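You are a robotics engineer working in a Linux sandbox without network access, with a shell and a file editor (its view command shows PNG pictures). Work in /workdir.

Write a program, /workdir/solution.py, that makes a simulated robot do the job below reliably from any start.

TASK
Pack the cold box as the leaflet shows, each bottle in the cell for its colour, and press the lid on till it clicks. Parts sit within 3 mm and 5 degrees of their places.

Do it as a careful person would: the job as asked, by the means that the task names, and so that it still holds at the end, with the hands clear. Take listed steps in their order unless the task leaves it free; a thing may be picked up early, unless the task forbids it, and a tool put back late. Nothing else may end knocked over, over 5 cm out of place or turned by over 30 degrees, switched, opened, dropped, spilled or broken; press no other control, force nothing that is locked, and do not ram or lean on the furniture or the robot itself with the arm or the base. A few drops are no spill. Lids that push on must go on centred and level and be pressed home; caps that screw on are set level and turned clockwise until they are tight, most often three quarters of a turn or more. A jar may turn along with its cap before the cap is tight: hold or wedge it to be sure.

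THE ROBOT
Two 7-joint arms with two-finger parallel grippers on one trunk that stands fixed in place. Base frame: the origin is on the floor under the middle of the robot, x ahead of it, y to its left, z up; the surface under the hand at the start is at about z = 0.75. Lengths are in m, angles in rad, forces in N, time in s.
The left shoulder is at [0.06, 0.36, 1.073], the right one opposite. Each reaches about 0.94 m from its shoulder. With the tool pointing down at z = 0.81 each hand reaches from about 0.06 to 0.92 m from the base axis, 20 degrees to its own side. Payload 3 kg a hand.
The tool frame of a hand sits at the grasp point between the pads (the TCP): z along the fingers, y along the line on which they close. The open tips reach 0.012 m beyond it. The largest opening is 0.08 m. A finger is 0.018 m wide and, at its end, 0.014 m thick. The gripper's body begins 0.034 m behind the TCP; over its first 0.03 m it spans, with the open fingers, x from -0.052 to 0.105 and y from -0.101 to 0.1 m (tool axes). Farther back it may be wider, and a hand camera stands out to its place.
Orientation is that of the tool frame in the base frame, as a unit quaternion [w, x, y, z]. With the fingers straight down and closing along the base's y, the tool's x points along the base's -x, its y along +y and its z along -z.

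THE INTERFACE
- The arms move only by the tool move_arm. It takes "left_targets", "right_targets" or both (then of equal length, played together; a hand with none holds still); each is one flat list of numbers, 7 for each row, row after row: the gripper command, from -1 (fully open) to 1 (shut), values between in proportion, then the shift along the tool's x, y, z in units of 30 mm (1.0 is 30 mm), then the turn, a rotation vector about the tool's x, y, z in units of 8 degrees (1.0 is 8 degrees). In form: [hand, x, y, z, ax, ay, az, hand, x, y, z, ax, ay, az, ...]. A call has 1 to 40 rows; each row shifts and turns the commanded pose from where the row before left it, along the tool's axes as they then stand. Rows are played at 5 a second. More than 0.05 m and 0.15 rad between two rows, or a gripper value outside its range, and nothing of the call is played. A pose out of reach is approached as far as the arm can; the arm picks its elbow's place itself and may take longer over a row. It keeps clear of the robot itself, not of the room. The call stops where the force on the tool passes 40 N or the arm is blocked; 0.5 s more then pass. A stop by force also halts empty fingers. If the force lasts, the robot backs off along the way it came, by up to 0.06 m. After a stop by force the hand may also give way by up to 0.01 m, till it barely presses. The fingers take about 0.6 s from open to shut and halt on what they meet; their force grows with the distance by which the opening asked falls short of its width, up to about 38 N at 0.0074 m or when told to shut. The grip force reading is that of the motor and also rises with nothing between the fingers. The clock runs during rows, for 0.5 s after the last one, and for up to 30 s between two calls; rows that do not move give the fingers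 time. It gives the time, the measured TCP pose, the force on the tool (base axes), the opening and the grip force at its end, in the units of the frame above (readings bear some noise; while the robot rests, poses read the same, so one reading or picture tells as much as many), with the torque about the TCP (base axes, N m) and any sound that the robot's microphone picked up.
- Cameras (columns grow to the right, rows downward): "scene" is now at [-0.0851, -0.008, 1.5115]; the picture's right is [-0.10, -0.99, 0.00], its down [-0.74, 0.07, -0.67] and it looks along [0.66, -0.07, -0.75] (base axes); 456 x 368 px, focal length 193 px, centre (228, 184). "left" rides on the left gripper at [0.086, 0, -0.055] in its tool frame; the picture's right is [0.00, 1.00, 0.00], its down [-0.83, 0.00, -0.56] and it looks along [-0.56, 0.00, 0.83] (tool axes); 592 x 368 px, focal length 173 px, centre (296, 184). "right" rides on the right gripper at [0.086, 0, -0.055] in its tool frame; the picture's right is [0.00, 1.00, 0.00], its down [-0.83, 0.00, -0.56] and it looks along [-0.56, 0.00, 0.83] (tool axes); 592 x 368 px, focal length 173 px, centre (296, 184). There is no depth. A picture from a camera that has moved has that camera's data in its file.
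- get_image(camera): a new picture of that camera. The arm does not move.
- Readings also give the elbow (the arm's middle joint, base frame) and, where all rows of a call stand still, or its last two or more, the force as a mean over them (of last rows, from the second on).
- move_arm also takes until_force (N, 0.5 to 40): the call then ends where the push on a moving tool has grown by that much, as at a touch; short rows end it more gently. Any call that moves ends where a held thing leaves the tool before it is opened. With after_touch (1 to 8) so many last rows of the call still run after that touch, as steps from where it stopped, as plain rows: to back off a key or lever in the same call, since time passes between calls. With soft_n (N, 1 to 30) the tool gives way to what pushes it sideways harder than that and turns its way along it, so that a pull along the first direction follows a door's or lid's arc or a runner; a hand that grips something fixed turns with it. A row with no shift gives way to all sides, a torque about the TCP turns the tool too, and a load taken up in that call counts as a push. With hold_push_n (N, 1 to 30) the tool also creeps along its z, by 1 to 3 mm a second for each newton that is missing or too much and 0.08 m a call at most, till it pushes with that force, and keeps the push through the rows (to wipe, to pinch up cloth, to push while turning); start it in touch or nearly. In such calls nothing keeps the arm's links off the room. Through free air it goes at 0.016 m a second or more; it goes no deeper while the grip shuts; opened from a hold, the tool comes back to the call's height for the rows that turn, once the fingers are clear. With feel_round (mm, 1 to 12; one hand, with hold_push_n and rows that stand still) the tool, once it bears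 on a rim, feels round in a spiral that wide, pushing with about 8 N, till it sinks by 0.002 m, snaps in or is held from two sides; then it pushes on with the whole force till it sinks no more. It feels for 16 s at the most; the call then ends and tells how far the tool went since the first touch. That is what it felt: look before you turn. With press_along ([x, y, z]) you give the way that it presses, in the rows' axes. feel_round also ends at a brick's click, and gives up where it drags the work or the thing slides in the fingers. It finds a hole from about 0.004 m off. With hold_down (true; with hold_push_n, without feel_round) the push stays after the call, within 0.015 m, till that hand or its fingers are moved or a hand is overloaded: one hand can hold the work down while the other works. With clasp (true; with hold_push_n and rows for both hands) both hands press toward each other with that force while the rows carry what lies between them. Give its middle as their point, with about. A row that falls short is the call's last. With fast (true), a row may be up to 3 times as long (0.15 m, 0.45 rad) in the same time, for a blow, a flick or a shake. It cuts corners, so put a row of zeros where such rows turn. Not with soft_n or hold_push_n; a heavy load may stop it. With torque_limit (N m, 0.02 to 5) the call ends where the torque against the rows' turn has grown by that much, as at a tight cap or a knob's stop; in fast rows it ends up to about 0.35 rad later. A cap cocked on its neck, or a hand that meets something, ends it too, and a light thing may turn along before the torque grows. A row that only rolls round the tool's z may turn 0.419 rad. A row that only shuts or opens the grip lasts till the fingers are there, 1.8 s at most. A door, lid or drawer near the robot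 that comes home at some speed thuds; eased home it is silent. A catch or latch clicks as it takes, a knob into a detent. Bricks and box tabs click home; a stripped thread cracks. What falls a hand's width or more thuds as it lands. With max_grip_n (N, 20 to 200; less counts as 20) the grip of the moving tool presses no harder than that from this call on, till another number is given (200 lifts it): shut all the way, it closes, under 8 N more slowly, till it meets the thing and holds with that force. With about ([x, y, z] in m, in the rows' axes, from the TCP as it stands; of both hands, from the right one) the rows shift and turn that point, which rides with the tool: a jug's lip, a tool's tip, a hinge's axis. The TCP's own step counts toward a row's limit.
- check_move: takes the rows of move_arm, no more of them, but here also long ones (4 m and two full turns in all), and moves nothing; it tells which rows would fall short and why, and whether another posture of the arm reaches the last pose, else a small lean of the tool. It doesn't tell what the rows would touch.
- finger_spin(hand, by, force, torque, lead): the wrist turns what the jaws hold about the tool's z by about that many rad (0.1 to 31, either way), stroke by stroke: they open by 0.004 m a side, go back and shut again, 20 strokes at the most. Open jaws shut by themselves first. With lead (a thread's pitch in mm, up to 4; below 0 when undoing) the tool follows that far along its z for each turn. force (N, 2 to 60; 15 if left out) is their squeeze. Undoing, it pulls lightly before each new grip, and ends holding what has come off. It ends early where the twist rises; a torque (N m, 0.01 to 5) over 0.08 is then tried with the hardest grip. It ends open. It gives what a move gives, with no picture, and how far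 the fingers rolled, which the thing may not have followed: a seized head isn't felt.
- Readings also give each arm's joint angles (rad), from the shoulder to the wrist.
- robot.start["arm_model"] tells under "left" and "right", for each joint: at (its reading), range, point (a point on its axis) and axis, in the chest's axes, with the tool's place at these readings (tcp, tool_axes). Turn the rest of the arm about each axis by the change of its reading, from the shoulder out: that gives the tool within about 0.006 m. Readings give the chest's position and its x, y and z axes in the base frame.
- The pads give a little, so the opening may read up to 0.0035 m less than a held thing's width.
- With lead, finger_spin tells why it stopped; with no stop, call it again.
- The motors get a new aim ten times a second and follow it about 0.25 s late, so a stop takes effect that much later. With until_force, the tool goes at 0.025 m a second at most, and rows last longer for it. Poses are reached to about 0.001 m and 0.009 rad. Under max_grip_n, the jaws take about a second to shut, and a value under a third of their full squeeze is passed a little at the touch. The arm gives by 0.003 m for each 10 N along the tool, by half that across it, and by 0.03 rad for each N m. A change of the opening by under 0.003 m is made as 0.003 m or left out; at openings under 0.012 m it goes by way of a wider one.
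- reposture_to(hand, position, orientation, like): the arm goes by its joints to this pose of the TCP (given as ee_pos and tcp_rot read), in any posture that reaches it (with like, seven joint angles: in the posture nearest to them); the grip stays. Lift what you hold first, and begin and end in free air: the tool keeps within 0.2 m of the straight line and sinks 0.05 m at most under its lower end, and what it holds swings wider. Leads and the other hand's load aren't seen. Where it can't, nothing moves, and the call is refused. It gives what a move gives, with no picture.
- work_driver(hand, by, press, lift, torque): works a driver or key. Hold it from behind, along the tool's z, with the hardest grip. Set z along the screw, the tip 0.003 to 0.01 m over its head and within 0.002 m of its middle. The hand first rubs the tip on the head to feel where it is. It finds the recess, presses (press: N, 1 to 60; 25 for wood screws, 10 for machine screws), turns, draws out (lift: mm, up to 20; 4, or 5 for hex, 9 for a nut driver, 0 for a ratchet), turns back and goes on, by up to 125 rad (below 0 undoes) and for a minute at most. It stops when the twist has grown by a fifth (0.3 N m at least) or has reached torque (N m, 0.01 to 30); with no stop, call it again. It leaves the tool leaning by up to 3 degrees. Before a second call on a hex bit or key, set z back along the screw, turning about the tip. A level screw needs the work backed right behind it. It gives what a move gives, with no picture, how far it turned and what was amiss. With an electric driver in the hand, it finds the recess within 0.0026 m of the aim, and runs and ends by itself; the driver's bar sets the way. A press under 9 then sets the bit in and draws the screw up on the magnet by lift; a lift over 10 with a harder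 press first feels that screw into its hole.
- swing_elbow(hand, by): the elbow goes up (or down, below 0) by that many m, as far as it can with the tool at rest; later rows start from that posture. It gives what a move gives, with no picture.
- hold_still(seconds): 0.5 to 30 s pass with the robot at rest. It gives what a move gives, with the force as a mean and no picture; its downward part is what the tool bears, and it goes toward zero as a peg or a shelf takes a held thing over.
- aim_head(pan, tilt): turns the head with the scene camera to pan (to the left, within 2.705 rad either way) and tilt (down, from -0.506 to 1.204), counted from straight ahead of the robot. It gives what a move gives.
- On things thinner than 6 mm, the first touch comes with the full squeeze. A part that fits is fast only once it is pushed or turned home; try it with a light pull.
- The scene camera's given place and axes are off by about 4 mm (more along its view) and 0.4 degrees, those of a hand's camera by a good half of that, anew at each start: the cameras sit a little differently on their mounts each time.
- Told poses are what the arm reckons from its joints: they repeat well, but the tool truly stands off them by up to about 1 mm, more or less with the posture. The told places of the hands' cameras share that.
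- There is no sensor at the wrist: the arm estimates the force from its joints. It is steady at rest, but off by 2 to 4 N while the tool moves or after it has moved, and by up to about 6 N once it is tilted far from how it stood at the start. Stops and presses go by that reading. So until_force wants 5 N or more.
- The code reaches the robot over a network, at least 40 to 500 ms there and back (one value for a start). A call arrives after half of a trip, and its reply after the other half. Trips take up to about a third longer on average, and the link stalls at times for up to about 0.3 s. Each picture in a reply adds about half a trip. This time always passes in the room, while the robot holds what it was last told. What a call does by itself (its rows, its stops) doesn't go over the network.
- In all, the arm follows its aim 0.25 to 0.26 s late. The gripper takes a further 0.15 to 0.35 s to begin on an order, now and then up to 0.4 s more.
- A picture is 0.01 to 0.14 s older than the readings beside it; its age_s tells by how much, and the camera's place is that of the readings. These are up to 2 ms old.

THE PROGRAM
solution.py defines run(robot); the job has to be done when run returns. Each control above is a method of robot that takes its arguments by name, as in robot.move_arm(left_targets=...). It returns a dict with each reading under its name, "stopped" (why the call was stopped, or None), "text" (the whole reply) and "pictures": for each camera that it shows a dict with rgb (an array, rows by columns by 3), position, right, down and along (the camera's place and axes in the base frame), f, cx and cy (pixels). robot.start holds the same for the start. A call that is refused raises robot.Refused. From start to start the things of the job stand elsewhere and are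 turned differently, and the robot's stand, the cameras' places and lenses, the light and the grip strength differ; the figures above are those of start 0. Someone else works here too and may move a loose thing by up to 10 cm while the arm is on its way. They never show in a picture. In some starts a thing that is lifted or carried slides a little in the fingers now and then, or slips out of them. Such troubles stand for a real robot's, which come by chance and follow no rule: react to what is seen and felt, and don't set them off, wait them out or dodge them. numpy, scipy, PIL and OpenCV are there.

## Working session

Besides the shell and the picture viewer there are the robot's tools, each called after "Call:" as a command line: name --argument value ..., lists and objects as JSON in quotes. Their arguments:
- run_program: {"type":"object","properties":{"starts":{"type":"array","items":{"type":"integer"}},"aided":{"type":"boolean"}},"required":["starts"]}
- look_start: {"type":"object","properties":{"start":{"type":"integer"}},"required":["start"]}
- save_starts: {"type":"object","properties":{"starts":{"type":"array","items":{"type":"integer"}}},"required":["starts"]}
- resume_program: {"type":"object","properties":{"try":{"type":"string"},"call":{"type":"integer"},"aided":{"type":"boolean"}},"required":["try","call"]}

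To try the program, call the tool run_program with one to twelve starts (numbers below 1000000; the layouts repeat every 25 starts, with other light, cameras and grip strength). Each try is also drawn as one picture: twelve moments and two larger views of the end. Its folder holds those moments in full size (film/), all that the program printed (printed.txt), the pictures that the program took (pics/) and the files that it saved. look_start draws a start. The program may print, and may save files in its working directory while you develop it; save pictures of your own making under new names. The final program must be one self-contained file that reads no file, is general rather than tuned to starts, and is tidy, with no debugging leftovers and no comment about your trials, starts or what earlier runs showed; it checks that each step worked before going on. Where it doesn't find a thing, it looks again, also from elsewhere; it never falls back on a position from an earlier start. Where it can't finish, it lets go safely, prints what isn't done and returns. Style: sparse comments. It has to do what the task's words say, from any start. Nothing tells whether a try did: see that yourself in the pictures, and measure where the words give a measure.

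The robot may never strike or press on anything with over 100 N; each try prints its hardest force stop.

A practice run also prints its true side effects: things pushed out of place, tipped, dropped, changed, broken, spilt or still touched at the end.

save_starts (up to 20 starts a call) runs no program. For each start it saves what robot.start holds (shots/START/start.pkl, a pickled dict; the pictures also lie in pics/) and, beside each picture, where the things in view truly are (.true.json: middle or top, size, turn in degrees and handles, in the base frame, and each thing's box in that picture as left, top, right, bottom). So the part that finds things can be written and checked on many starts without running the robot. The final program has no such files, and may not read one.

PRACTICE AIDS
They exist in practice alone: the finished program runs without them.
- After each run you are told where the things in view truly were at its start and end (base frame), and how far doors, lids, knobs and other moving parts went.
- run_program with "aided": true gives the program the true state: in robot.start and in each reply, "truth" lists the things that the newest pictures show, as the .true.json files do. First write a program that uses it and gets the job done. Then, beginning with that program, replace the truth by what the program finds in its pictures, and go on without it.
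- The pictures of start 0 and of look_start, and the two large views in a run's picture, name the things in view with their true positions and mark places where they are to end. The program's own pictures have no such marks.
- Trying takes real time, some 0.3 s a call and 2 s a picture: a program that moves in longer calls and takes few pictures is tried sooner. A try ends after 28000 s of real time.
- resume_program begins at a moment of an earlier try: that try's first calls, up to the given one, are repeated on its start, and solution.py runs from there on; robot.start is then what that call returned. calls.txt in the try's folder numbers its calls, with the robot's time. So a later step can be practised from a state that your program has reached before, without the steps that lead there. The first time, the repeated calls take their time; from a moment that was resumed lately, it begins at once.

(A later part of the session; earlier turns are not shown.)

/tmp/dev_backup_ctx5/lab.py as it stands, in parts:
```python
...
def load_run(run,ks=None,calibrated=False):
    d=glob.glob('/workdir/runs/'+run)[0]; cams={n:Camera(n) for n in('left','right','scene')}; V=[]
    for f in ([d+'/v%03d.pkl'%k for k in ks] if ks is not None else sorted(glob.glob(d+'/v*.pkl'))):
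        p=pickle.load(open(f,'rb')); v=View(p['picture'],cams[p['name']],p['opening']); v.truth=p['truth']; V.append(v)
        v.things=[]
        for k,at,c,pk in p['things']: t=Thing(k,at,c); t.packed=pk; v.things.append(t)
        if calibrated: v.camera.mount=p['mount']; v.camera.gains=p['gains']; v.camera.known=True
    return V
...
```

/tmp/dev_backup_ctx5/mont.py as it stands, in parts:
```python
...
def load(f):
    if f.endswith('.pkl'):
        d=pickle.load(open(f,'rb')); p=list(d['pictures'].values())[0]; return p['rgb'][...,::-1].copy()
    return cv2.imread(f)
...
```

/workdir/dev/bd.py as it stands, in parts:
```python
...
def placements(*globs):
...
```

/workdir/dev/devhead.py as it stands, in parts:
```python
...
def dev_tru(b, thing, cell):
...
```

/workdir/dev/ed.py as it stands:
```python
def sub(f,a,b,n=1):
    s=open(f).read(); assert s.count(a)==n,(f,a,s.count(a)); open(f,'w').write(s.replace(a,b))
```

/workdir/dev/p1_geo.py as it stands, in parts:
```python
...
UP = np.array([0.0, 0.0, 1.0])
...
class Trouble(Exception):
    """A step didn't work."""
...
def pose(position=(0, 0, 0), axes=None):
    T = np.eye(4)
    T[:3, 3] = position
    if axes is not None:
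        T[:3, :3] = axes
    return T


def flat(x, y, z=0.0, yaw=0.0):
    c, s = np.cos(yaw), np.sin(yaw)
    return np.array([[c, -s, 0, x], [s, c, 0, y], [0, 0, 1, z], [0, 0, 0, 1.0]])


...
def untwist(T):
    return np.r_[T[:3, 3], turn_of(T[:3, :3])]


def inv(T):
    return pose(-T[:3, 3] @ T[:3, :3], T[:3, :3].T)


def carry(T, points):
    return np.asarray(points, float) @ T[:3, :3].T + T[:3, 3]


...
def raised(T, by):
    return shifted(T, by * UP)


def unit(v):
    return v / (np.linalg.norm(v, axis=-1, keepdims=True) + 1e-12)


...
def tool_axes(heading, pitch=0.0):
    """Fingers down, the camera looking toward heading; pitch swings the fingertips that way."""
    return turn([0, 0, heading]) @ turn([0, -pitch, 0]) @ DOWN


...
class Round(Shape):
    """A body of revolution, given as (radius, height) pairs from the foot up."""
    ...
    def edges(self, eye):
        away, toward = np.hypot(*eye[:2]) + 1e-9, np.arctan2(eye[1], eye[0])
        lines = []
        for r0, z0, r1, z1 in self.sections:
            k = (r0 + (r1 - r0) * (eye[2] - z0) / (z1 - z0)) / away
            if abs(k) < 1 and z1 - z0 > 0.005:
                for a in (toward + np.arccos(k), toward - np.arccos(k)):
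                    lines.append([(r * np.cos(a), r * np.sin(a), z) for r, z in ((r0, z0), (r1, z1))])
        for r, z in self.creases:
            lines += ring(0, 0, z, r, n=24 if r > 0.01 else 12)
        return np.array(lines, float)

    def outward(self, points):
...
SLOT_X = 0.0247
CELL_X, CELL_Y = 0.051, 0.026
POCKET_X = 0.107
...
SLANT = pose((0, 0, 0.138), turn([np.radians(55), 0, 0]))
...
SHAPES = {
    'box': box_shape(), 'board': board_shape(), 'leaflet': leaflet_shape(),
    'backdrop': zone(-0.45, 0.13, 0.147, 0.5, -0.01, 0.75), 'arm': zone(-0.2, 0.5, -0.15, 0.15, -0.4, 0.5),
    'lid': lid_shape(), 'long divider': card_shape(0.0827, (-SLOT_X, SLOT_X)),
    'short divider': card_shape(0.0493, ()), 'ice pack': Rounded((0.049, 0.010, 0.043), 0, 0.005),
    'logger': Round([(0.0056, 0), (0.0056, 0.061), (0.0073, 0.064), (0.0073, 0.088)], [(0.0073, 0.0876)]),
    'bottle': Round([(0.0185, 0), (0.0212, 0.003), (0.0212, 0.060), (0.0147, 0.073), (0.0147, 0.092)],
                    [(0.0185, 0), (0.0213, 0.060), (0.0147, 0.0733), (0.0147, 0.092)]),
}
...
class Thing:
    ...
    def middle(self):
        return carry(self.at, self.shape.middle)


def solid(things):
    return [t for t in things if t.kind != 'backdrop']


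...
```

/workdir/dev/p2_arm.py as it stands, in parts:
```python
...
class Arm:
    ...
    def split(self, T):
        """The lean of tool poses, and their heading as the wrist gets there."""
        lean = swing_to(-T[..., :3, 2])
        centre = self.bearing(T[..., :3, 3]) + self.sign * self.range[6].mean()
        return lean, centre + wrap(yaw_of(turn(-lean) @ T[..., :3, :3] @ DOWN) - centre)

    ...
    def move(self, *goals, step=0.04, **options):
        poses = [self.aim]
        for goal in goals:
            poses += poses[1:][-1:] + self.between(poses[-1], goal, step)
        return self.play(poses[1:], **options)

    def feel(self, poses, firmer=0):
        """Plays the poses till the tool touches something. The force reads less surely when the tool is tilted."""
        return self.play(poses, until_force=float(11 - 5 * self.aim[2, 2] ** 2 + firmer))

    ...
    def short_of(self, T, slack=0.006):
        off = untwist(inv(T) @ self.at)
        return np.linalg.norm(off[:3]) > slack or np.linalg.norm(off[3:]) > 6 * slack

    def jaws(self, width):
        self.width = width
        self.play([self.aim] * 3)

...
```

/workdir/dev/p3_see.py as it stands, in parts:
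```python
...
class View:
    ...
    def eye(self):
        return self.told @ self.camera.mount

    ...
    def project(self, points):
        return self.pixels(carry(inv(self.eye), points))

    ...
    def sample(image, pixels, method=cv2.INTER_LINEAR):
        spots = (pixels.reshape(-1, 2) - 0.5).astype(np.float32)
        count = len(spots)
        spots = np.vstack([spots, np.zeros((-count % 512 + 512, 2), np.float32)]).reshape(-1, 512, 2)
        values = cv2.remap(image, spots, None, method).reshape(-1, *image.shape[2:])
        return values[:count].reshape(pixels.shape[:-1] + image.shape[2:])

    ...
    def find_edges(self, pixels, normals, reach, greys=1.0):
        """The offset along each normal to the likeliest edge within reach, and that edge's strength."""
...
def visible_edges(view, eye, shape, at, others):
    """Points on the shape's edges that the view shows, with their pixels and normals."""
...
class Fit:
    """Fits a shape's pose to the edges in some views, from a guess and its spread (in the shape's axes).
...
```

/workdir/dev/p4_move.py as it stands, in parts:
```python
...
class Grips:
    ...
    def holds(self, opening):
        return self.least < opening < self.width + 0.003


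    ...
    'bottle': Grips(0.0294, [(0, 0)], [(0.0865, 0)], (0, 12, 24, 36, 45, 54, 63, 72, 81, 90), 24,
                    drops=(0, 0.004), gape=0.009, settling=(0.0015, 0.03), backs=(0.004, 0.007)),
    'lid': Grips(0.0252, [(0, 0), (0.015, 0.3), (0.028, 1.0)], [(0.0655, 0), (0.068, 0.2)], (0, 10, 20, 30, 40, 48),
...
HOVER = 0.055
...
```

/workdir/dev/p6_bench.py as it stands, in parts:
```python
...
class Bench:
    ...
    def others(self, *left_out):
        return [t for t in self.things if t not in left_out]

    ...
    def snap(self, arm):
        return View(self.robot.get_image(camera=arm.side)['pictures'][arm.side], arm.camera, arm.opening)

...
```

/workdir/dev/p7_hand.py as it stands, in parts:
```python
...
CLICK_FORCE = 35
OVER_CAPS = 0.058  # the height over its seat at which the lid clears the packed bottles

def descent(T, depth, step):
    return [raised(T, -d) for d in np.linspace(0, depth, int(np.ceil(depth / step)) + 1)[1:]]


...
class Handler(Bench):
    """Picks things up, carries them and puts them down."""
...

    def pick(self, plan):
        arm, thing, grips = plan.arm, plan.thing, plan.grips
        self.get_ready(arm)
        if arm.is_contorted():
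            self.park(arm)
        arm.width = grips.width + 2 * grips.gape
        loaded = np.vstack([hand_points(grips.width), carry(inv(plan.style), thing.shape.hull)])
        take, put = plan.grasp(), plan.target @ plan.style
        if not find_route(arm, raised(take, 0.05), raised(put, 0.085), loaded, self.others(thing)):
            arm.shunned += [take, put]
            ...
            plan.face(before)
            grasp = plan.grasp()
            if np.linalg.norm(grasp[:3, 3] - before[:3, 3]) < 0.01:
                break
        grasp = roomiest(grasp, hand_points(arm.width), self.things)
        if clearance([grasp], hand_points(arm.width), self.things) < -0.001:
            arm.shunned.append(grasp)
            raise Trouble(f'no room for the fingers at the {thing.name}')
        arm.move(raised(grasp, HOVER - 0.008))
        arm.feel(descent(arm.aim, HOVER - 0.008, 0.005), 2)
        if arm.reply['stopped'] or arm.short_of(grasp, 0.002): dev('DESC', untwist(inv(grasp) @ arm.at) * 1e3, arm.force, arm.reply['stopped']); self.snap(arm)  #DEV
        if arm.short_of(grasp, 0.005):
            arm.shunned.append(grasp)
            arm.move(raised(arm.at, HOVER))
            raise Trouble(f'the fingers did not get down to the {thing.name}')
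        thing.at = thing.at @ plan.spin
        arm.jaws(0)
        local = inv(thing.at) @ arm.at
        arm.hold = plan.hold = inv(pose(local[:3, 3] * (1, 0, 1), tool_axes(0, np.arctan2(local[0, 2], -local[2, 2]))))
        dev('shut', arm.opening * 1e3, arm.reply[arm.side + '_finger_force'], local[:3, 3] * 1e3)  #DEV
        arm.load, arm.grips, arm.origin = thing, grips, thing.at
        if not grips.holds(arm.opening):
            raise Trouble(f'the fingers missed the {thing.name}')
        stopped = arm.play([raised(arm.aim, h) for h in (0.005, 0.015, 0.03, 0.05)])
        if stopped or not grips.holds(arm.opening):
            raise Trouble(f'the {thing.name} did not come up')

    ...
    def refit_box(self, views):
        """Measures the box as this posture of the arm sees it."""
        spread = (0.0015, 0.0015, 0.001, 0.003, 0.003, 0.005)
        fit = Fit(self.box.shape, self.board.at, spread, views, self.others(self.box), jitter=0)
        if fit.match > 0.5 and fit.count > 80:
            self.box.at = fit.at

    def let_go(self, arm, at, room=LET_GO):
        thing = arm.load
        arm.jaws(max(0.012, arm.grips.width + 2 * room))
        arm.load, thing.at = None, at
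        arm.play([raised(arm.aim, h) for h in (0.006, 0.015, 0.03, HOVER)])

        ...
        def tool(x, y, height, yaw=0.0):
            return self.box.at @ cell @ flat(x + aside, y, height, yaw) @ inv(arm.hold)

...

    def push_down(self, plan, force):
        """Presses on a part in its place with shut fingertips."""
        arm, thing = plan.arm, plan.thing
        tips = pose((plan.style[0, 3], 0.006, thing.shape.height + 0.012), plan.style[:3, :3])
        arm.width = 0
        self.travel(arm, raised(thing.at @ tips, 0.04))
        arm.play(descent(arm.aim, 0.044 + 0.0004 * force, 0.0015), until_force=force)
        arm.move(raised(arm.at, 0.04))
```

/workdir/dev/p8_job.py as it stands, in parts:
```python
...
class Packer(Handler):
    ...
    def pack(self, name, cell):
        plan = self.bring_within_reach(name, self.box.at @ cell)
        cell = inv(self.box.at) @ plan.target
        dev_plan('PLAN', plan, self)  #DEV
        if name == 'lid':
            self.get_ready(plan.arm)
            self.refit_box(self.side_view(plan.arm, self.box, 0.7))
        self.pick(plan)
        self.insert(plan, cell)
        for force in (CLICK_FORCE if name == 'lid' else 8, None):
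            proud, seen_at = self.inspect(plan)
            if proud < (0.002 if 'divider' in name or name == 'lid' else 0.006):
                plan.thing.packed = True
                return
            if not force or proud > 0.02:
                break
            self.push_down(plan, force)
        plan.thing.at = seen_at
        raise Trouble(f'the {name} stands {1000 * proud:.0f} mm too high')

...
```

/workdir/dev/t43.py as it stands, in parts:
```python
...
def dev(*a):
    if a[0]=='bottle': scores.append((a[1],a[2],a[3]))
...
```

```bash
cd /workdir/dev; cat > t56.py <<'E'
from bd import *
P=[p for p in placements('025_*','033_*','036_*') if p['tilt']<2 and 'refit' in p]
S=SHAPES['bottle']
def tr(v):
    T=v.truth; return T['things'] if isinstance(T,dict) else T
for which in('refit','check'):
  R={}
  for p in P:
    v=load_run(p['run'],[p[which]],True)[0]
    t=min([t for t in tr(v) if 'bottle' in t['name']],key=lambda t:np.linalg.norm(np.array(t['centre'][:2])-v.tool[:2,3]))
    if t['tilt']>0 or np.linalg.norm(np.array(t['centre'][:2])-v.tool[:2,3])>.02: continue
    h=v.tool[:3,0]; at=flat(*t['centre'][:2],t['foot_top_z'][0],np.arctan2(-h[1],-h[0]))
    oth=[o for o in v.things if np.linalg.norm(o.at[:2,3]-at[:2,3])>.01 or o.kind!='bottle']
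    pts,px,n=visible_edges(v,v.eye,S,at,solid(oth))
    off,st=v.find_edges(px,n,2.5,S.greys)
    for q,a,nn,o,s in zip(pts,px,n,off,st):
        r=np.hypot(*q[:2]); crease=[z for rr,z in S.creases if abs(q[2]-z)<1e-6]
        if crease: key=('crease %.0f'%(crease[0]*1e3),'front' if q[0]<-.6*r else 'back' if q[0]>.6*r else 'side%d'%np.sign(q[1])); d=UP if abs(q[0])>.6*r else unit(q*(1,1,0))
        else: key=('side %2d'%(q[2]*50),str(int(np.sign(q[1])))); d=unit(q*(1,1,0))
        g=(v.project(carry(at,[q+1e-3*d]))[0]-a)@nn
        R.setdefault(key,[]).append((o/g,s,abs(g)))
  print(which)
  for k in sorted(R):
    a=np.array(R[k]); w=a[a[:,1]>2.5]
    if len(w)>40: print(k,len(a),len(w),'mm',np.percentile(w[:,0],[25,50,75]).round(2),'strength',np.median(a[:,1]).round(1),'px/mm',a[:,2].mean().round(2))
E
python t56.py
```

```text
refit
('crease 0', 'front') 86 86 mm [-3.25 -2.28 -0.3 ] strength 18.7 px/mm 0.46
('crease 60', 'back') 270 270 mm [0.06 0.93 1.74] strength 18.6 px/mm 0.51
('crease 60', 'front') 1272 1214 mm [-2.74 -0.46  0.64] strength 9.5 px/mm 0.46
('crease 60', 'side-1') 666 663 mm [-0.24  0.14  0.56] strength 27.1 px/mm 1.08
('crease 60', 'side1') 667 665 mm [-0.32  0.11  0.56] strength 31.4 px/mm 1.08
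('crease 73', 'front') 1200 1146 mm [-1.32 -0.44  0.27] strength 7.3 px/mm 0.55
('crease 73', 'side-1') 406 395 mm [-0.31  0.34  0.96] strength 8.6 px/mm 1.17
('crease 73', 'side1') 436 427 mm [-0.37  0.42  1.17] strength 10.5 px/mm 1.17
('crease 92', 'back') 1200 1200 mm [-0.8  -0.27  0.17] strength 36.1 px/mm 0.82
('crease 92', 'front') 1200 1189 mm [-1.12 -0.3   0.52] strength 14.0 px/mm 0.69
('crease 92', 'side-1') 600 600 mm [-0.43 -0.01  0.41] strength 34.7 px/mm 1.26
('crease 92', 'side1') 600 600 mm [-0.3   0.12  0.58] strength 34.1 px/mm 1.26
('side  0', '-1') 827 827 mm [0.12 0.62 1.03] strength 22.5 px/mm 0.91
('side  0', '1') 827 827 mm [0.01 0.51 0.99] strength 24.4 px/mm 0.91
('side  1', '-1') 1001 999 mm [-0.21  0.36  0.8 ] strength 22.4 px/mm 0.98
('side  1', '1') 1001 1001 mm [-0.32  0.32  0.73] strength 26.7 px/mm 0.98
('side  2', '-1') 977 977 mm [-0.32  0.14  0.58] strength 26.5 px/mm 1.08
('side  2', '1') 977 977 mm [-0.34  0.13  0.56] strength 30.6 px/mm 1.08
('side  3', '-1') 592 583 mm [-0.39  0.16  0.66] strength 16.4 px/mm 1.1
('side  3', '1') 593 587 mm [-0.44  0.19  0.78] strength 19.9 px/mm 1.1
('side  4', '-1') 597 597 mm [-0.4   0.01  0.44] strength 31.2 px/mm 1.28
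('side  4', '1') 597 597 mm [-0.2   0.22  0.54] strength 32.7 px/mm 1.27
check
('crease 60', 'back') 251 250 mm [0.1  1.17 2.2 ] strength 18.1 px/mm 0.52
('crease 60', 'front') 1210 1204 mm [-1.2  -0.04  1.04] strength 16.2 px/mm 0.48
('crease 60', 'side-1') 673 671 mm [0.06 0.51 0.95] strength 23.0 px/mm 1.08
('crease 60', 'side1') 694 691 mm [-0.12  0.45  0.97] strength 36.6 px/mm 1.08
('crease 73', 'front') 1200 1132 mm [-1.28 -0.39  0.47] strength 7.3 px/mm 0.58
('crease 73', 'side-1') 424 413 mm [-0.22  0.27  0.76] strength 9.8 px/mm 1.17
('crease 73', 'side1') 445 424 mm [-0.29  0.53  1.33] strength 10.5 px/mm 1.17
('crease 92', 'back') 1200 1200 mm [-0.61 -0.    0.55] strength 41.0 px/mm 0.84
('crease 92', 'front') 1200 1191 mm [-1.07 -0.19  0.66] strength 12.1 px/mm 0.73
('crease 92', 'side-1') 600 600 mm [-0.42 -0.01  0.47] strength 37.9 px/mm 1.25
('crease 92', 'side1') 600 600 mm [-0.15  0.45  0.9 ] strength 41.1 px/mm 1.26
('side  0', '-1') 86 86 mm [0.2  0.78 1.2 ] strength 23.9 px/mm 0.89
('side  0', '1') 90 90 mm [0.43 0.67 1.29] strength 26.6 px/mm 0.88
('side  1', '-1') 409 408 mm [0.22 0.91 1.42] strength 24.2 px/mm 0.99
('side  1', '1') 270 270 mm [0.32 0.7  1.3 ] strength 27.5 px/mm 0.97
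('side  2', '-1') 864 863 mm [0.09 0.62 1.13] strength 27.7 px/mm 1.08
('side  2', '1') 844 843 mm [0.32 0.79 1.16] strength 39.7 px/mm 1.08
('side  3', '-1') 663 654 mm [-0.15  0.43  0.95] strength 14.1 px/mm 1.09
('side  3', '1') 667 653 mm [-0.22  0.46  1.15] strength 24.2 px/mm 1.09
('side  4', '-1') 596 596 mm [-0.27  0.17  0.59] strength 28.5 px/mm 1.28
('side  4', '1') 596 596 mm [0.09 0.54 0.89] strength 40.3 px/mm 1.28
```

```bash
cd /workdir/dev; mkdir -p /workdir/keep/v061; cp p[0-9]_*.py devhead.py /workdir/keep/v061/; python - <<'E'
from ed import sub
sub('p1_geo.py',"""        for r, z in self.creases:
            lines""","""        for r, z in self.creases:
            if z == 0 and eye[2] > 1.5 * (away - r):  # from above, the bevel round the foot is out of sight
                r, z = self.sections[0][2:]
            lines""",1)
sub('p1_geo.py',"""Round([(0.0185, 0), (0.0212, 0.003), (0.0212, 0.060), (0.0147, 0.073), (0.0147, 0.092)],
                    [(0.0185, 0), (0.0213, 0.060), (0.0147, 0.0733), (0.0147, 0.092)]),""","""Round([(0.0185, 0), (0.0216, 0.0046), (0.0215, 0.0604), (0.0149, 0.073), (0.0148, 0.092)],
                    [(0.0185, 0), (0.0215, 0.0605), (0.0149, 0.073), (0.0148, 0.0918)]),""",1)
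E
cat > t57.py <<'E'
from bd import *
P=[p for p in placements(*sys.argv[1:]) if p['tilt']<2 and len(p['gauges'])==2]
S=SHAPES['bottle']; A=[]
for p in P:
    v=load_run(p['run'],p['gauges'][1:],True)[0]; at=v.tool@p['hold']
    oth=[t for t in v.things if np.linalg.norm(t.at[:3,3]-at[:3,3])>.03 or t.kind!='bottle']
    f=Fit(S,at,(.0015,.0007,.0015,.005,.03,.005),[v],oth,jitter=0,pivot=inv(p['hold'])[:3,3])
    foot=(inv(at)@f.at)[:3,3]
    A.append([p['lean'],f.match*100,*f.moved[[0,1,2,4]]*1e3,*foot[:2]*1e3,f.x[-1]*1e3,p['g'][1][4],*p['trues'][0][:2]] if p['trues'] else [p['lean'],f.match*100,*f.moved[[0,1,2,4]]*1e3,*foot[:2]*1e3,f.x[-1]*1e3,p['g'][1][4],0,0])
A=np.array(A); np.save('/tmp/t57.npy',A)
print('lean match x y z pitch footx footy stout oldpitch')
for l in np.unique(A[:,0]):
    a=A[A[:,0]==l]; print(len(a),'mean',a.mean(0).round(2),'\n    sd',a.std(0).round(2))
E
python t57.py '051_*' '054_*' '056_*' '061_*'
```

```text
lean match x y z pitch footx footy stout oldpitch
12 mean [-12.    85.21   0.92   0.24  -0.67  -0.59   0.97   0.37   0.53  17.34   0.     0.  ] 
    sd [ 0.    5.43  0.42  0.27  0.74  4.3   0.44  0.41  0.11 11.66  0.    0.  ]
176 mean [ 0.   80.7   0.57  0.12  0.45  5.65  0.08  0.19  0.35 20.86  0.    0.  ] 
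    sd [0.   6.41 0.57 0.38 0.76 7.64 0.77 0.58 0.19 6.74 0.   0.  ]
51 mean [12.   79.26 -0.07  0.12  0.67  1.52 -0.2   0.17  0.27  9.64  0.    0.  ] 
    sd [0.   5.53 0.67 0.36 0.7  6.9  0.63 0.61 0.14 6.47 0.   0.  ]
2 mean [24.   69.47 -0.35  0.23  0.67 -2.4  -0.15 -0.12  0.37 -3.9   0.    0.  ] 
    sd [0.   0.03 0.17 0.03 0.31 3.25 0.45 0.17 0.03 3.2  0.   0.  ]
```

```bash
cd /workdir/dev; cat > t58.py <<'E'
from bd import *
P=[p for p in placements('025_*','033_*','036_*') if p['tilt']<2 and len(p['gauges'])==2 and 'end' in p]
S=SHAPES['bottle']; A={}
def tr(v):
    T=v.truth; return T['things'] if isinstance(T,dict) else T
def true_rel(v,near):
    b=[t for t in tr(v) if t['name']=='cold box'][0]; B=flat(*b['centre'][:2],.759,np.radians(b['yaw']))
    t=min([t for t in tr(v) if 'bottle' in t['name']],key=lambda t:np.linalg.norm(np.array(t['centre'])-near))
    return carry(inv(B),t['centre'])
def boxfit(v,oth):
    box=[t for t in v.things if t.kind=='box'][0]; board=[t for t in v.things if t.kind=='board'][0]
    f=Fit(box.shape,board.at,(0.0015,0.0015,0.001,0.003,0.003,0.005),[v],[o for o in oth if o is not box],jitter=0)
    return f,box
for p in P:
    v=load_run(p['run'],p['gauges'][1:],True)[0]; at=v.tool@p['hold']
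    me=min([t for t in v.things if t.kind=='bottle'],key=lambda t:np.linalg.norm(t.at[:3,3]-at[:3,3]))
    oth=[t for t in v.things if t is not me]; me.at=at
    bf,box=boxfit(v,v.things); R=(inv(bf.at)@at)[:2,:2]; tru=true_rel(v,carry(at,S.middle))
    err=lambda T,B:((carry(inv(B)@T,S.middle)-tru)[:2]@R)*1e3
    A.setdefault('apriori',[]).append(err(at,bf.at))
    for sh,pi in((.0015,.03),(.001,.012),(.0006,.006)):
        f=Fit(S,at,(sh,.0007,sh,.005,pi,.005),[v],oth,jitter=0,pivot=inv(p['hold'])[:3,3])
        A.setdefault('gauge %g %g'%(sh,pi),[]).append(err(f.at,bf.at))
    B0=bf.at
    v=load_run(p['run'],[p['check']],True)[0]
    me=min([t for t in v.things if t.kind=='bottle'],key=lambda t:np.linalg.norm(t.at[:2,3]-at[:2,3])); oth=[t for t in v.things if t is not me]
    bf,box=boxfit(v,v.things); tru=true_rel(v,me.middle())
    for name,B in(('same',bf.at),('before',B0)):
        g=B@inv(box.at)@me.at
        for z in(.0001,.0005):
            f=Fit(S,g,(.003,.003,z,.002,.002,0),[v],oth,jitter=0)
            A.setdefault('check %s %g'%(name,z),[]).append(err(f.at,B))
    A.setdefault('match',[]).append((f.match*100,bf.match*100)); A.setdefault('count',[]).append((f.count,bf.count))
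for k,a in A.items():
    a=np.array(a); print('%-22s'%k,len(a),a.mean(0).round(2),a.std(0).round(2),np.percentile(np.hypot(*a.T),[0,50,90,99,100]).round(1), a.min(0).round(1))
E
python t58.py
```

```text
apriori                150 [ 0.29 -0.05] [0.91 0.67] [0.  0.9 1.6 2.5 5. ] [-2.3 -1.3]
gauge 0.0015 0.03      150 [0.62 0.12] [0.73 0.55] [0.1 0.9 1.6 2.5 2.8] [-2.7 -1. ]
gauge 0.001 0.012      150 [0.56 0.12] [0.77 0.54] [0.  0.9 1.6 2.4 3.6] [-2.4 -1. ]
gauge 0.0006 0.006     150 [0.57 0.13] [0.76 0.55] [0.  0.9 1.7 2.2 4.2] [-2.2 -1. ]
check same 0.0001      150 [0.1  0.15] [0.56 0.53] [0.  0.6 1.1 2.1 2.6] [-2.6 -0.9]
check same 0.0005      150 [0.09 0.15] [0.58 0.53] [0.  0.6 1.1 2.1 2.3] [-2.3 -0.9]
check before 0.0001    150 [0.22 0.16] [0.59 0.58] [0.1 0.7 1.3 2.1 2.4] [-2.4 -1.2]
check before 0.0005    150 [0.2  0.16] [0.6  0.58] [0.1 0.7 1.2 2.  2.3] [-2.3 -1.2]
match                  150 [79.15 93.75] [6.69 4.27] [102.2 125.  129.  132.6 133.2] [59.7 77. ]
count                  150 [ 90.48 355.88] [11.33 54.44] [284.  351.7 451.2 507.9 525.1] [ 73 270]
```

```bash
cd /workdir/dev; cat > t59.py <<'E'
from lab import *
acc=[]; 
for d in sorted(glob.glob('/workdir/runs/061_*')+glob.glob('/workdir/runs/056_*')+glob.glob('/workdir/runs/054_*')+glob.glob('/workdir/runs/051_*')):
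    run=d.split('/')[-1]; V=load_run(run,range(6,13),True)
    ks=[k for k,v in enumerate(V) if any(t.kind=='leaflet' for t in v.things)]
    L=[t for t in V[-1].things if t.kind=='leaflet'][0]; F=L.at@SLANT
    v=min(V,key=lambda v:np.linalg.norm(v.eye[:3,3]-F[:3,3]))
    x,y=np.meshgrid(np.arange(-.21,.21,.00025),np.arange(.162,-.162,-.00025))
    im=View.sample(v.rgb,v.project(carry(F,np.stack([x,y,0*x],-1))),cv2.INTER_CUBIC)*v.camera.gains
    acc.append(im)
def g(i): 
    i=i.mean(2).astype(np.float32); return (cv2.GaussianBlur(i,(0,0),2)-cv2.GaussianBlur(i,(0,0),20))/(i[600:900,500:1200].mean())
ref=g(acc[0]); out=[]
mask=np.zeros(ref.shape,np.uint8); mask[300:1000,250:1450]=255
for im in acc:
    try:
        cc,W=cv2.findTransformECC(ref[::2,::2].copy(),g(im)[::2,::2].copy(),np.eye(3,dtype=np.float32),cv2.MOTION_HOMOGRAPHY,(3,60,1e-5),mask[::2,::2].copy(),5)
        S=np.diag([2,2,1.]); W=S@W@np.linalg.inv(S)
        if cc>.85: o=cv2.warpPerspective(im,W,im.shape[1::-1],flags=cv2.WARP_INVERSE_MAP|cv2.INTER_CUBIC); out.append(o/o[600:900,500:1200].mean()*170)
    except cv2.error: pass
print(len(out)); m=np.mean(out,0); m=m+1.5*(m-cv2.GaussianBlur(m,(0,0),5)); np.save('/tmp/leaf.npy',m)
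cv2.imwrite('/workdir/v/a.png',np.clip(m[...,::-1],0,255))
E
python t59.py
```

```text
21[ WARN:0@21.159] global loadsave.cpp:1063 imwrite_ Unsupported depth image for selected encoder is fallbacked to CV_8U.
```

View /workdir/v/a.png

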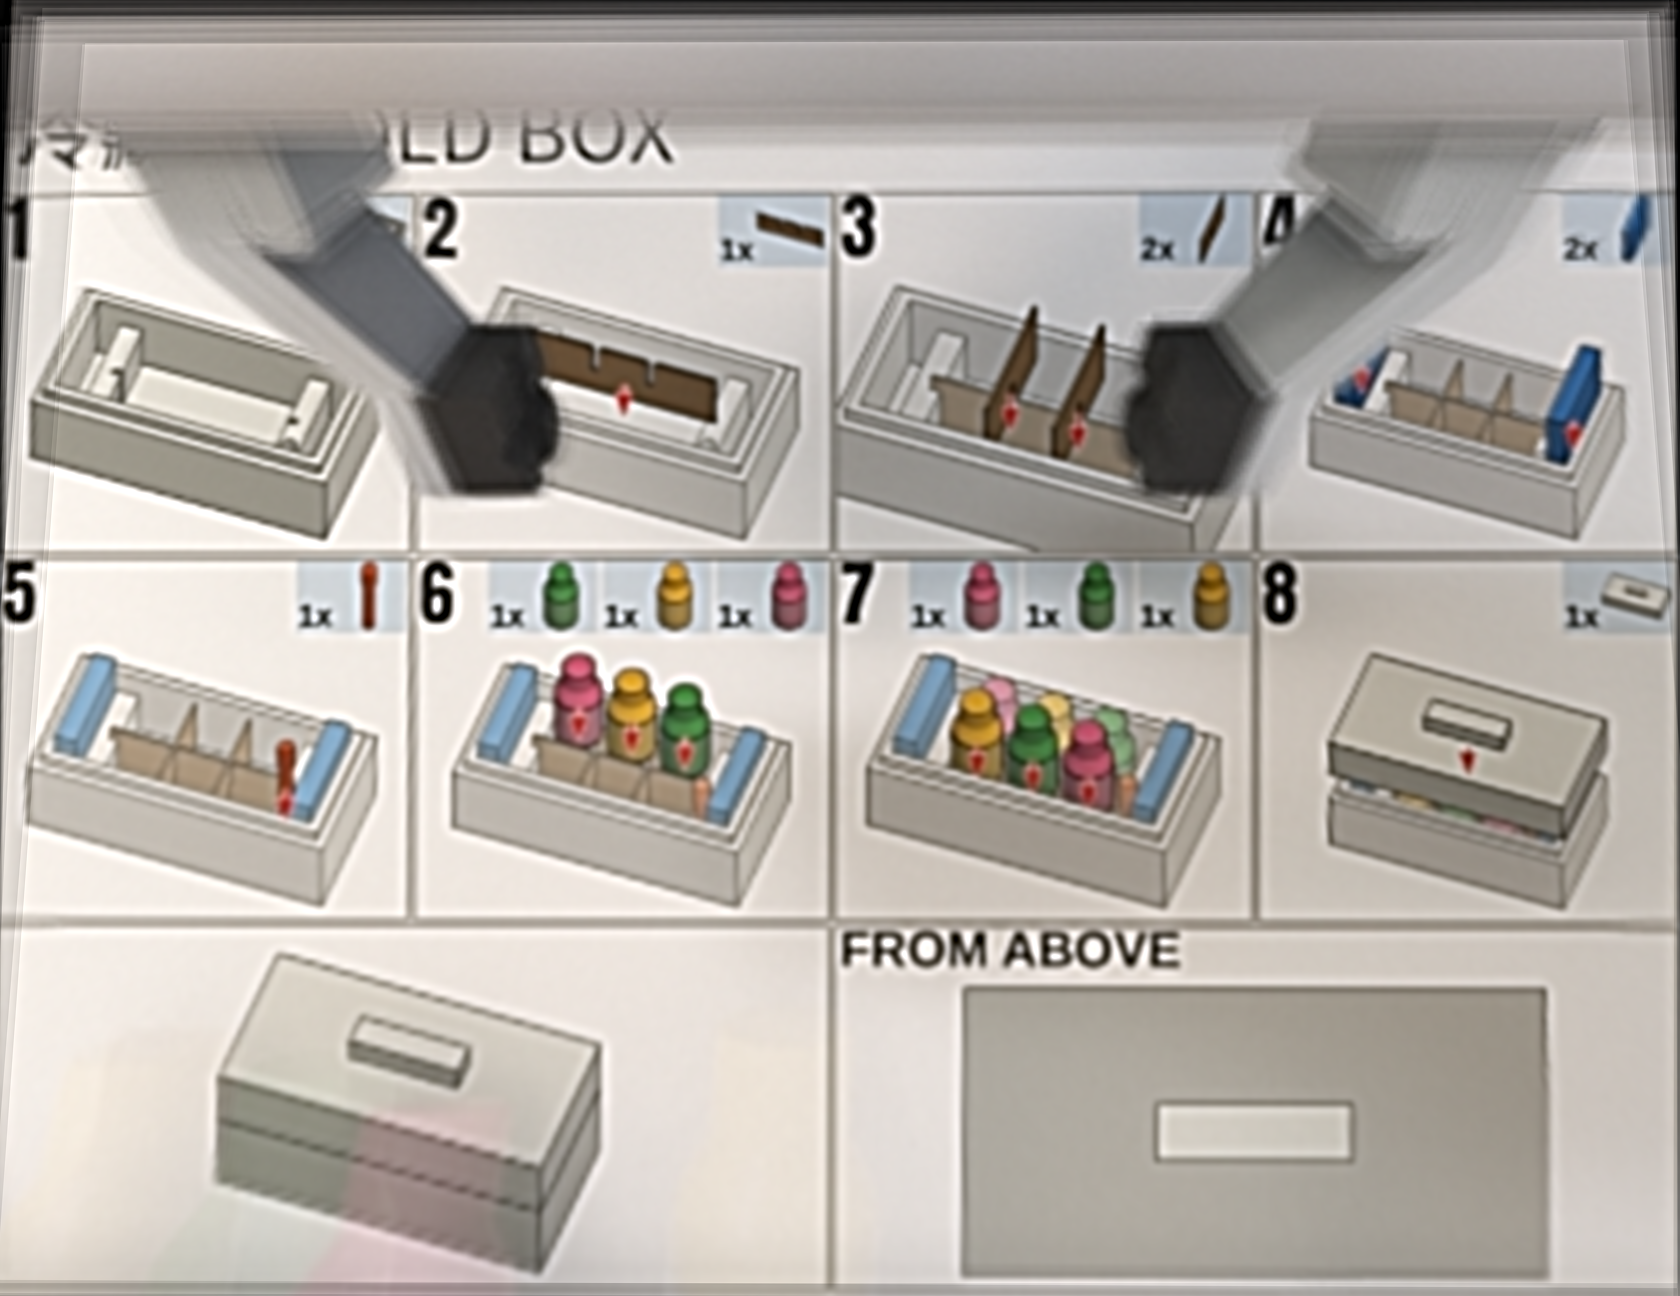

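```bash
cd /workdir/dev; cat > t60.py <<'E'
import numpy as np,cv2
m=np.load('/tmp/leaf.npy').astype(np.float32)
s=4; x0,y0=430,635
c=cv2.resize(m[y0:925,x0:1240],None,fx=2.4,fy=2.4,interpolation=cv2.INTER_CUBIC)
cv2.imwrite('/workdir/v/a.png',np.clip(c[...,::-1],0,255).astype(np.uint8))
g=m.mean(2)
def dark(xa,xb,ya,yb):
    p=g[ya:yb,xa:xb].mean(0); k=p.argmin(); a,b,c=p[k-1:k+2]; return xa+k+.5*(a-c)/(a-2*b+c)
def edge(xa,xb,ya,yb):
    p=np.abs(np.gradient(m[ya:yb,xa:xb].mean(0),axis=0)).sum(1); k=p.argmax(); a,b,c=p[k-1:k+2]; return xa+k+.5*(a-c)/(a-2*b+c)
print('6 box',dark(445,460,785,815),dark(730,746,865,895),dark(783,799,755,785))
print('7 box',dark(860,875,778,812),dark(1158,1174,865,895),dark(1213,1229,750,782))
print('5 box',dark(22,37,778,812),dark(316,331,865,895),dark(368,384,750,782))
from scipy.optimize import least_squares
from scipy.ndimage import map_coordinates
def cap(cx,cy,r,arc=(-200,20)):
    pts=[]
    for a in np.radians(np.arange(*arc,6)):
        t=np.arange(r-6,r+6,.25); P=np.array([map_coordinates(m[...,k],[cy+.72*t*np.sin(a),cx+t*np.cos(a)],order=3) for k in range(3)]).T
        d=np.linalg.norm(np.gradient(P,axis=0),axis=1); tt=t[d.argmax()]; pts.append((cx+tt*np.cos(a),cy+.72*tt*np.sin(a)))
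    pts=np.array(pts)
    f=least_squares(lambda p:np.hypot(pts[:,0]-p[0],(pts[:,1]-p[1])/.72)-p[2],(cx,cy,r),loss='soft_l1',f_scale=.3); return f.x.round(2)
for c in((579,665),(632,680),(685,695),(977,701),(1033,717),(1089,732),(1000,690),(1055,705),(1111,720)): print(cap(*c,17,(-180,1)))
E
python t60.py
```

```text
6 box 454.1533051431179 735.627177387476 787.9543658308685
7 box 868.4696289896965 1163.1797728836536 1217.2828913629055
5 box 28.736052632331848 320.23306009173393 373.34649020433426
[578.51 664.98  17.72]
[631.61 679.99  18.33]
[684.72 694.51  17.27]
[977.08 698.83  17.86]
[1032.44  715.86   18.32]
[1088.44  731.28   18.64]
[1000.55  684.87   14.24]
[1055.77  699.93   14.17]
[1109.27  717.99   18.84]
```

View /workdir/v/a.png

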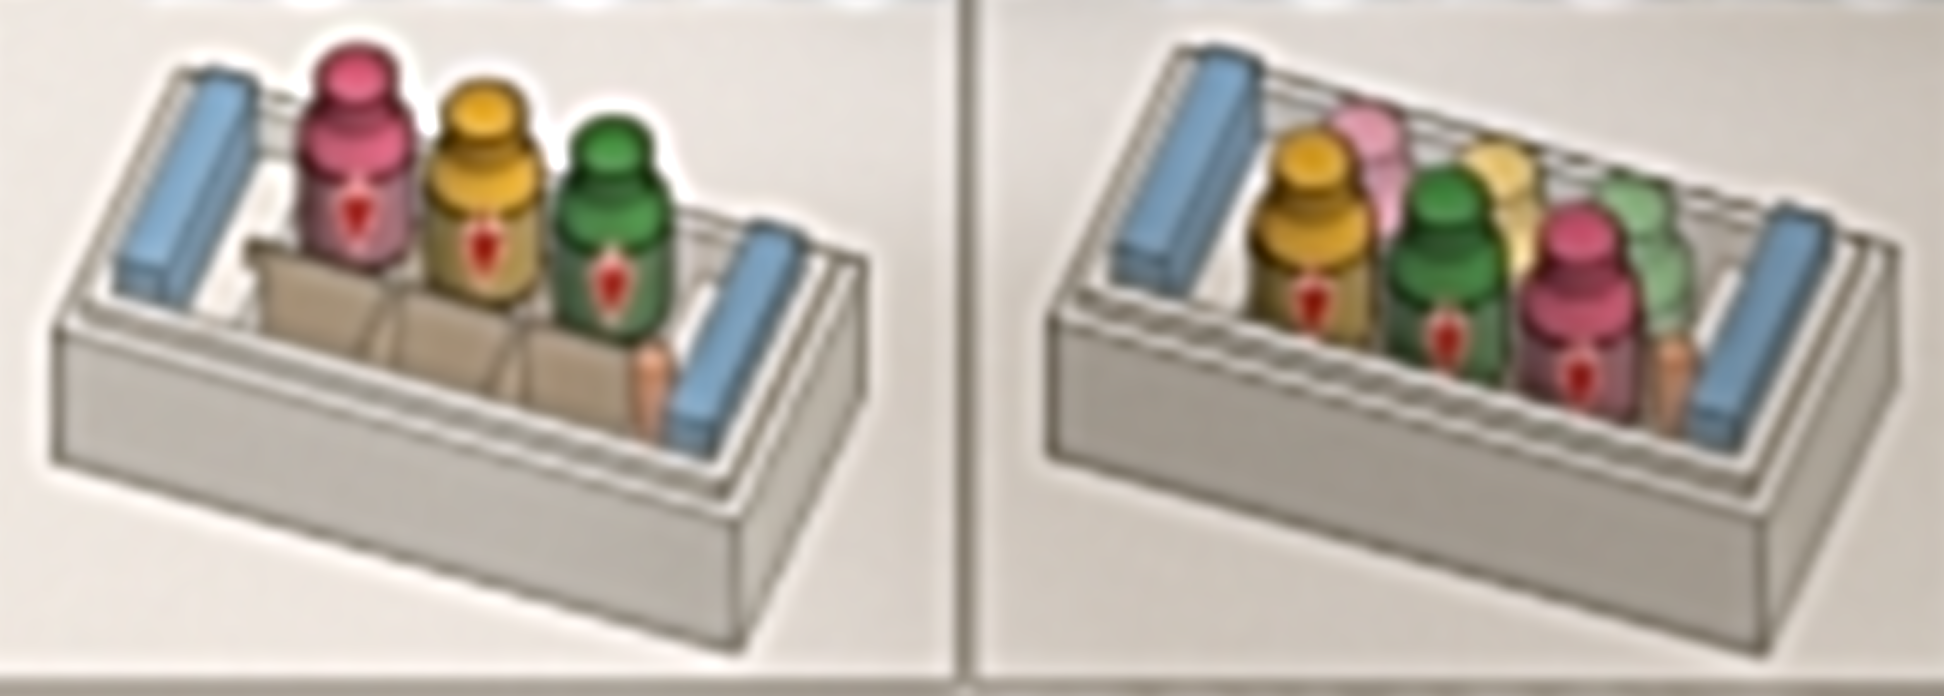

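```bash
cd /workdir/dev; python - <<'E'
from ed import sub
sub('p1_geo.py',"CELL_X, CELL_Y = 0.051, 0.026","CELL_X, CELL_Y = 0.0506, 0.0258",1)
sub('p4_move.py',"gape=0.009, settling=(0.0015, 0.03)","gape=0.009, settling=(0.0012, 0.015)",1)
sub('p7_hand.py',"""        arm.move(raised(grasp, HOVER - 0.008))
        arm.feel(descent(arm.aim, HOVER - 0.008, 0.005), 2)
        if arm.reply['stopped'] or arm.short_of(grasp, 0.002): dev('DESC', untwist(inv(grasp) @ arm.at) * 1e3, arm.force, arm.reply['stopped']); self.snap(arm)  #DEV
        if arm.short_of(grasp, 0.005):
            arm.shunned.append(grasp)
            arm.move(raised(arm.at, HOVER))
            raise Trouble(f'the fingers did not get down to the {thing.name}')
        thing.at = thing.at @ plan.spin
        arm.jaws(0)
        local = inv(thing.at) @ arm.at
        arm.hold = plan.hold = inv(pose(local[:3, 3] * (1, 0, 1), tool_axes(0, np.arctan2(local[0, 2], -local[2, 2]))))
        dev('shut', arm.opening * 1e3, arm.reply[arm.side + '_finger_force'], local[:3, 3] * 1e3)  #DEV
        arm.load, arm.grips, arm.origin = thing, grips, thing.at
        if not grips.holds(arm.opening):
""","""        if not self.reach_down(arm, grasp):
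            arm.shunned.append(grasp)
            raise Trouble(f'the fingers did not get down to the {thing.name}')
        thing.at = thing.at @ plan.spin
        self.take_hold(plan)
        if not grips.holds(arm.opening):
""",1)
sub('p7_hand.py',"""    def pick(self, plan):
""","""    def reach_down(self, arm, grasp):
        \"\"\"Lowers the open hand to the grasp, or backs off if something is in the way. Tells whether it got there.\"\"\"
        arm.move(raised(grasp, HOVER - 0.008))
        arm.feel(descent(arm.aim, HOVER - 0.008, 0.005), 2)
        if arm.reply['stopped'] or arm.short_of(grasp, 0.002): dev('DESC', untwist(inv(grasp) @ arm.at) * 1e3, arm.force, arm.reply['stopped']); self.snap(arm)  #DEV
        if arm.short_of(grasp, 0.005):
            arm.move(raised(arm.at, HOVER))
            return False
        return True

    def take_hold(self, plan):
        arm, thing = plan.arm, plan.thing
        arm.jaws(0)
        local = inv(thing.at) @ arm.at
        arm.hold = plan.hold = inv(pose(local[:3, 3] * (1, 0, 1), tool_axes(0, np.arctan2(local[0, 2], -local[2, 2]))))
        dev('shut', arm.opening * 1e3, arm.reply[arm.side + '_finger_force'], local[:3, 3] * 1e3)  #DEV
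        arm.load, arm.grips, arm.origin = thing, plan.grips, thing.at

    def pick(self, plan):
""",1)
sub('p7_hand.py',"""    def push_down(self, plan, force):
""","""    def centre(self, plan, cell):
        \"\"\"Takes a bottle that was put in by its cap again and shifts it, while it stands off its place.\"\"\"
        arm, bottle = plan.arm, plan.thing
        for slack in CENTRED:
            view = self.snap(arm)
            self.refit_box([view])
            place = self.box.at @ cell
            fit = Fit(bottle.shape, place, (0.003, 0.003, 0.0003, 0.002, 0.002, 0), [view], self.others(bottle), 0)
            x, y, _ = carry(inv(place) @ fit.at, bottle.shape.middle)
            dev('centre', fit.match, np.array([x, y]) * 1e3); dev_tru(self, bottle, cell)  #DEV
            bottle.at = place @ flat(x, y)
            if np.hypot(x, y) < slack:
                return
            grasp = place @ flat(x, y - np.clip(y, -0.0015, 0.0015), plan.drop) @ plan.style
            if not self.reach_down(arm, grasp):
                break
            self.take_hold(plan)
            tool = place @ inv(arm.hold)
            arm.feel([raised(arm.aim, 0.003), *descent(raised(tool, 0.004), 0.005, 0.001)])
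            dev('shifted', (inv(place) @ arm.at @ arm.hold)[:3, 3] * 1e3, arm.force, arm.reply['stopped'] is not None)  #DEV
            self.let_go(arm, place)
        print(f'The {bottle.name} may stand off the middle of its cell.')

    def push_down(self, plan, force):
""",1)
sub('p7_hand.py',"""OVER_CAPS =""","""CENTRED = (0.0017, 0.0017, 0.002, 0.0022, 0.0025)  # how far off its place a bottle may be left, try by try
OVER_CAPS =""",1)
sub('p8_job.py',"""                plan.thing.packed = True
                return
""","""                if 'bottle' in name:
                    self.centre(plan, cell)
                plan.thing.packed = True
                return
""",1)
E
cat > x.py <<'E'
# every bottle is first let go off its place, to exercise the centring
_insert = Handler.insert
_rng = np.random.default_rng(int(_tm.time()))
def _insert2(self, plan, cell):
    if plan.thing.kind != 'bottle': return _insert(self, plan, cell)
    a = _rng.uniform(0, 6.28); d = (inv(cell) @ pose(cell[:3, 3] + (np.cos(a) * (.0028 if abs(cell[0, 3]) > .01 else .0012), np.sin(a) * .0026, 0)))[:3, 3]
    _insert(self, plan, cell @ pose(d)); plan.thing.at = self.box.at @ cell
Handler.insert = _insert2
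E
./build.sh x.py; cat r43.sh
```

```text
2396 ../solution.py
(python t43.py $1 0 > /tmp/o0.txt &  python t43.py $1 1 > /tmp/o1.txt; wait); cat /tmp/o0.txt /tmp/o1.txt | sort -k4 -n | head -${2:-8}; cat /tmp/o0.txt /tmp/o1.txt | wc -l; cat /tmp/o0.txt /tmp/o1.txt | grep -v 'miss \[\] extra \[\] $' | cut -c1-230
```

```bash
cd /workdir/dev; (nohup ./r43.sh 1.0 > /tmp/r43.txt 2>&1 &)
```

```text
(no output)
```

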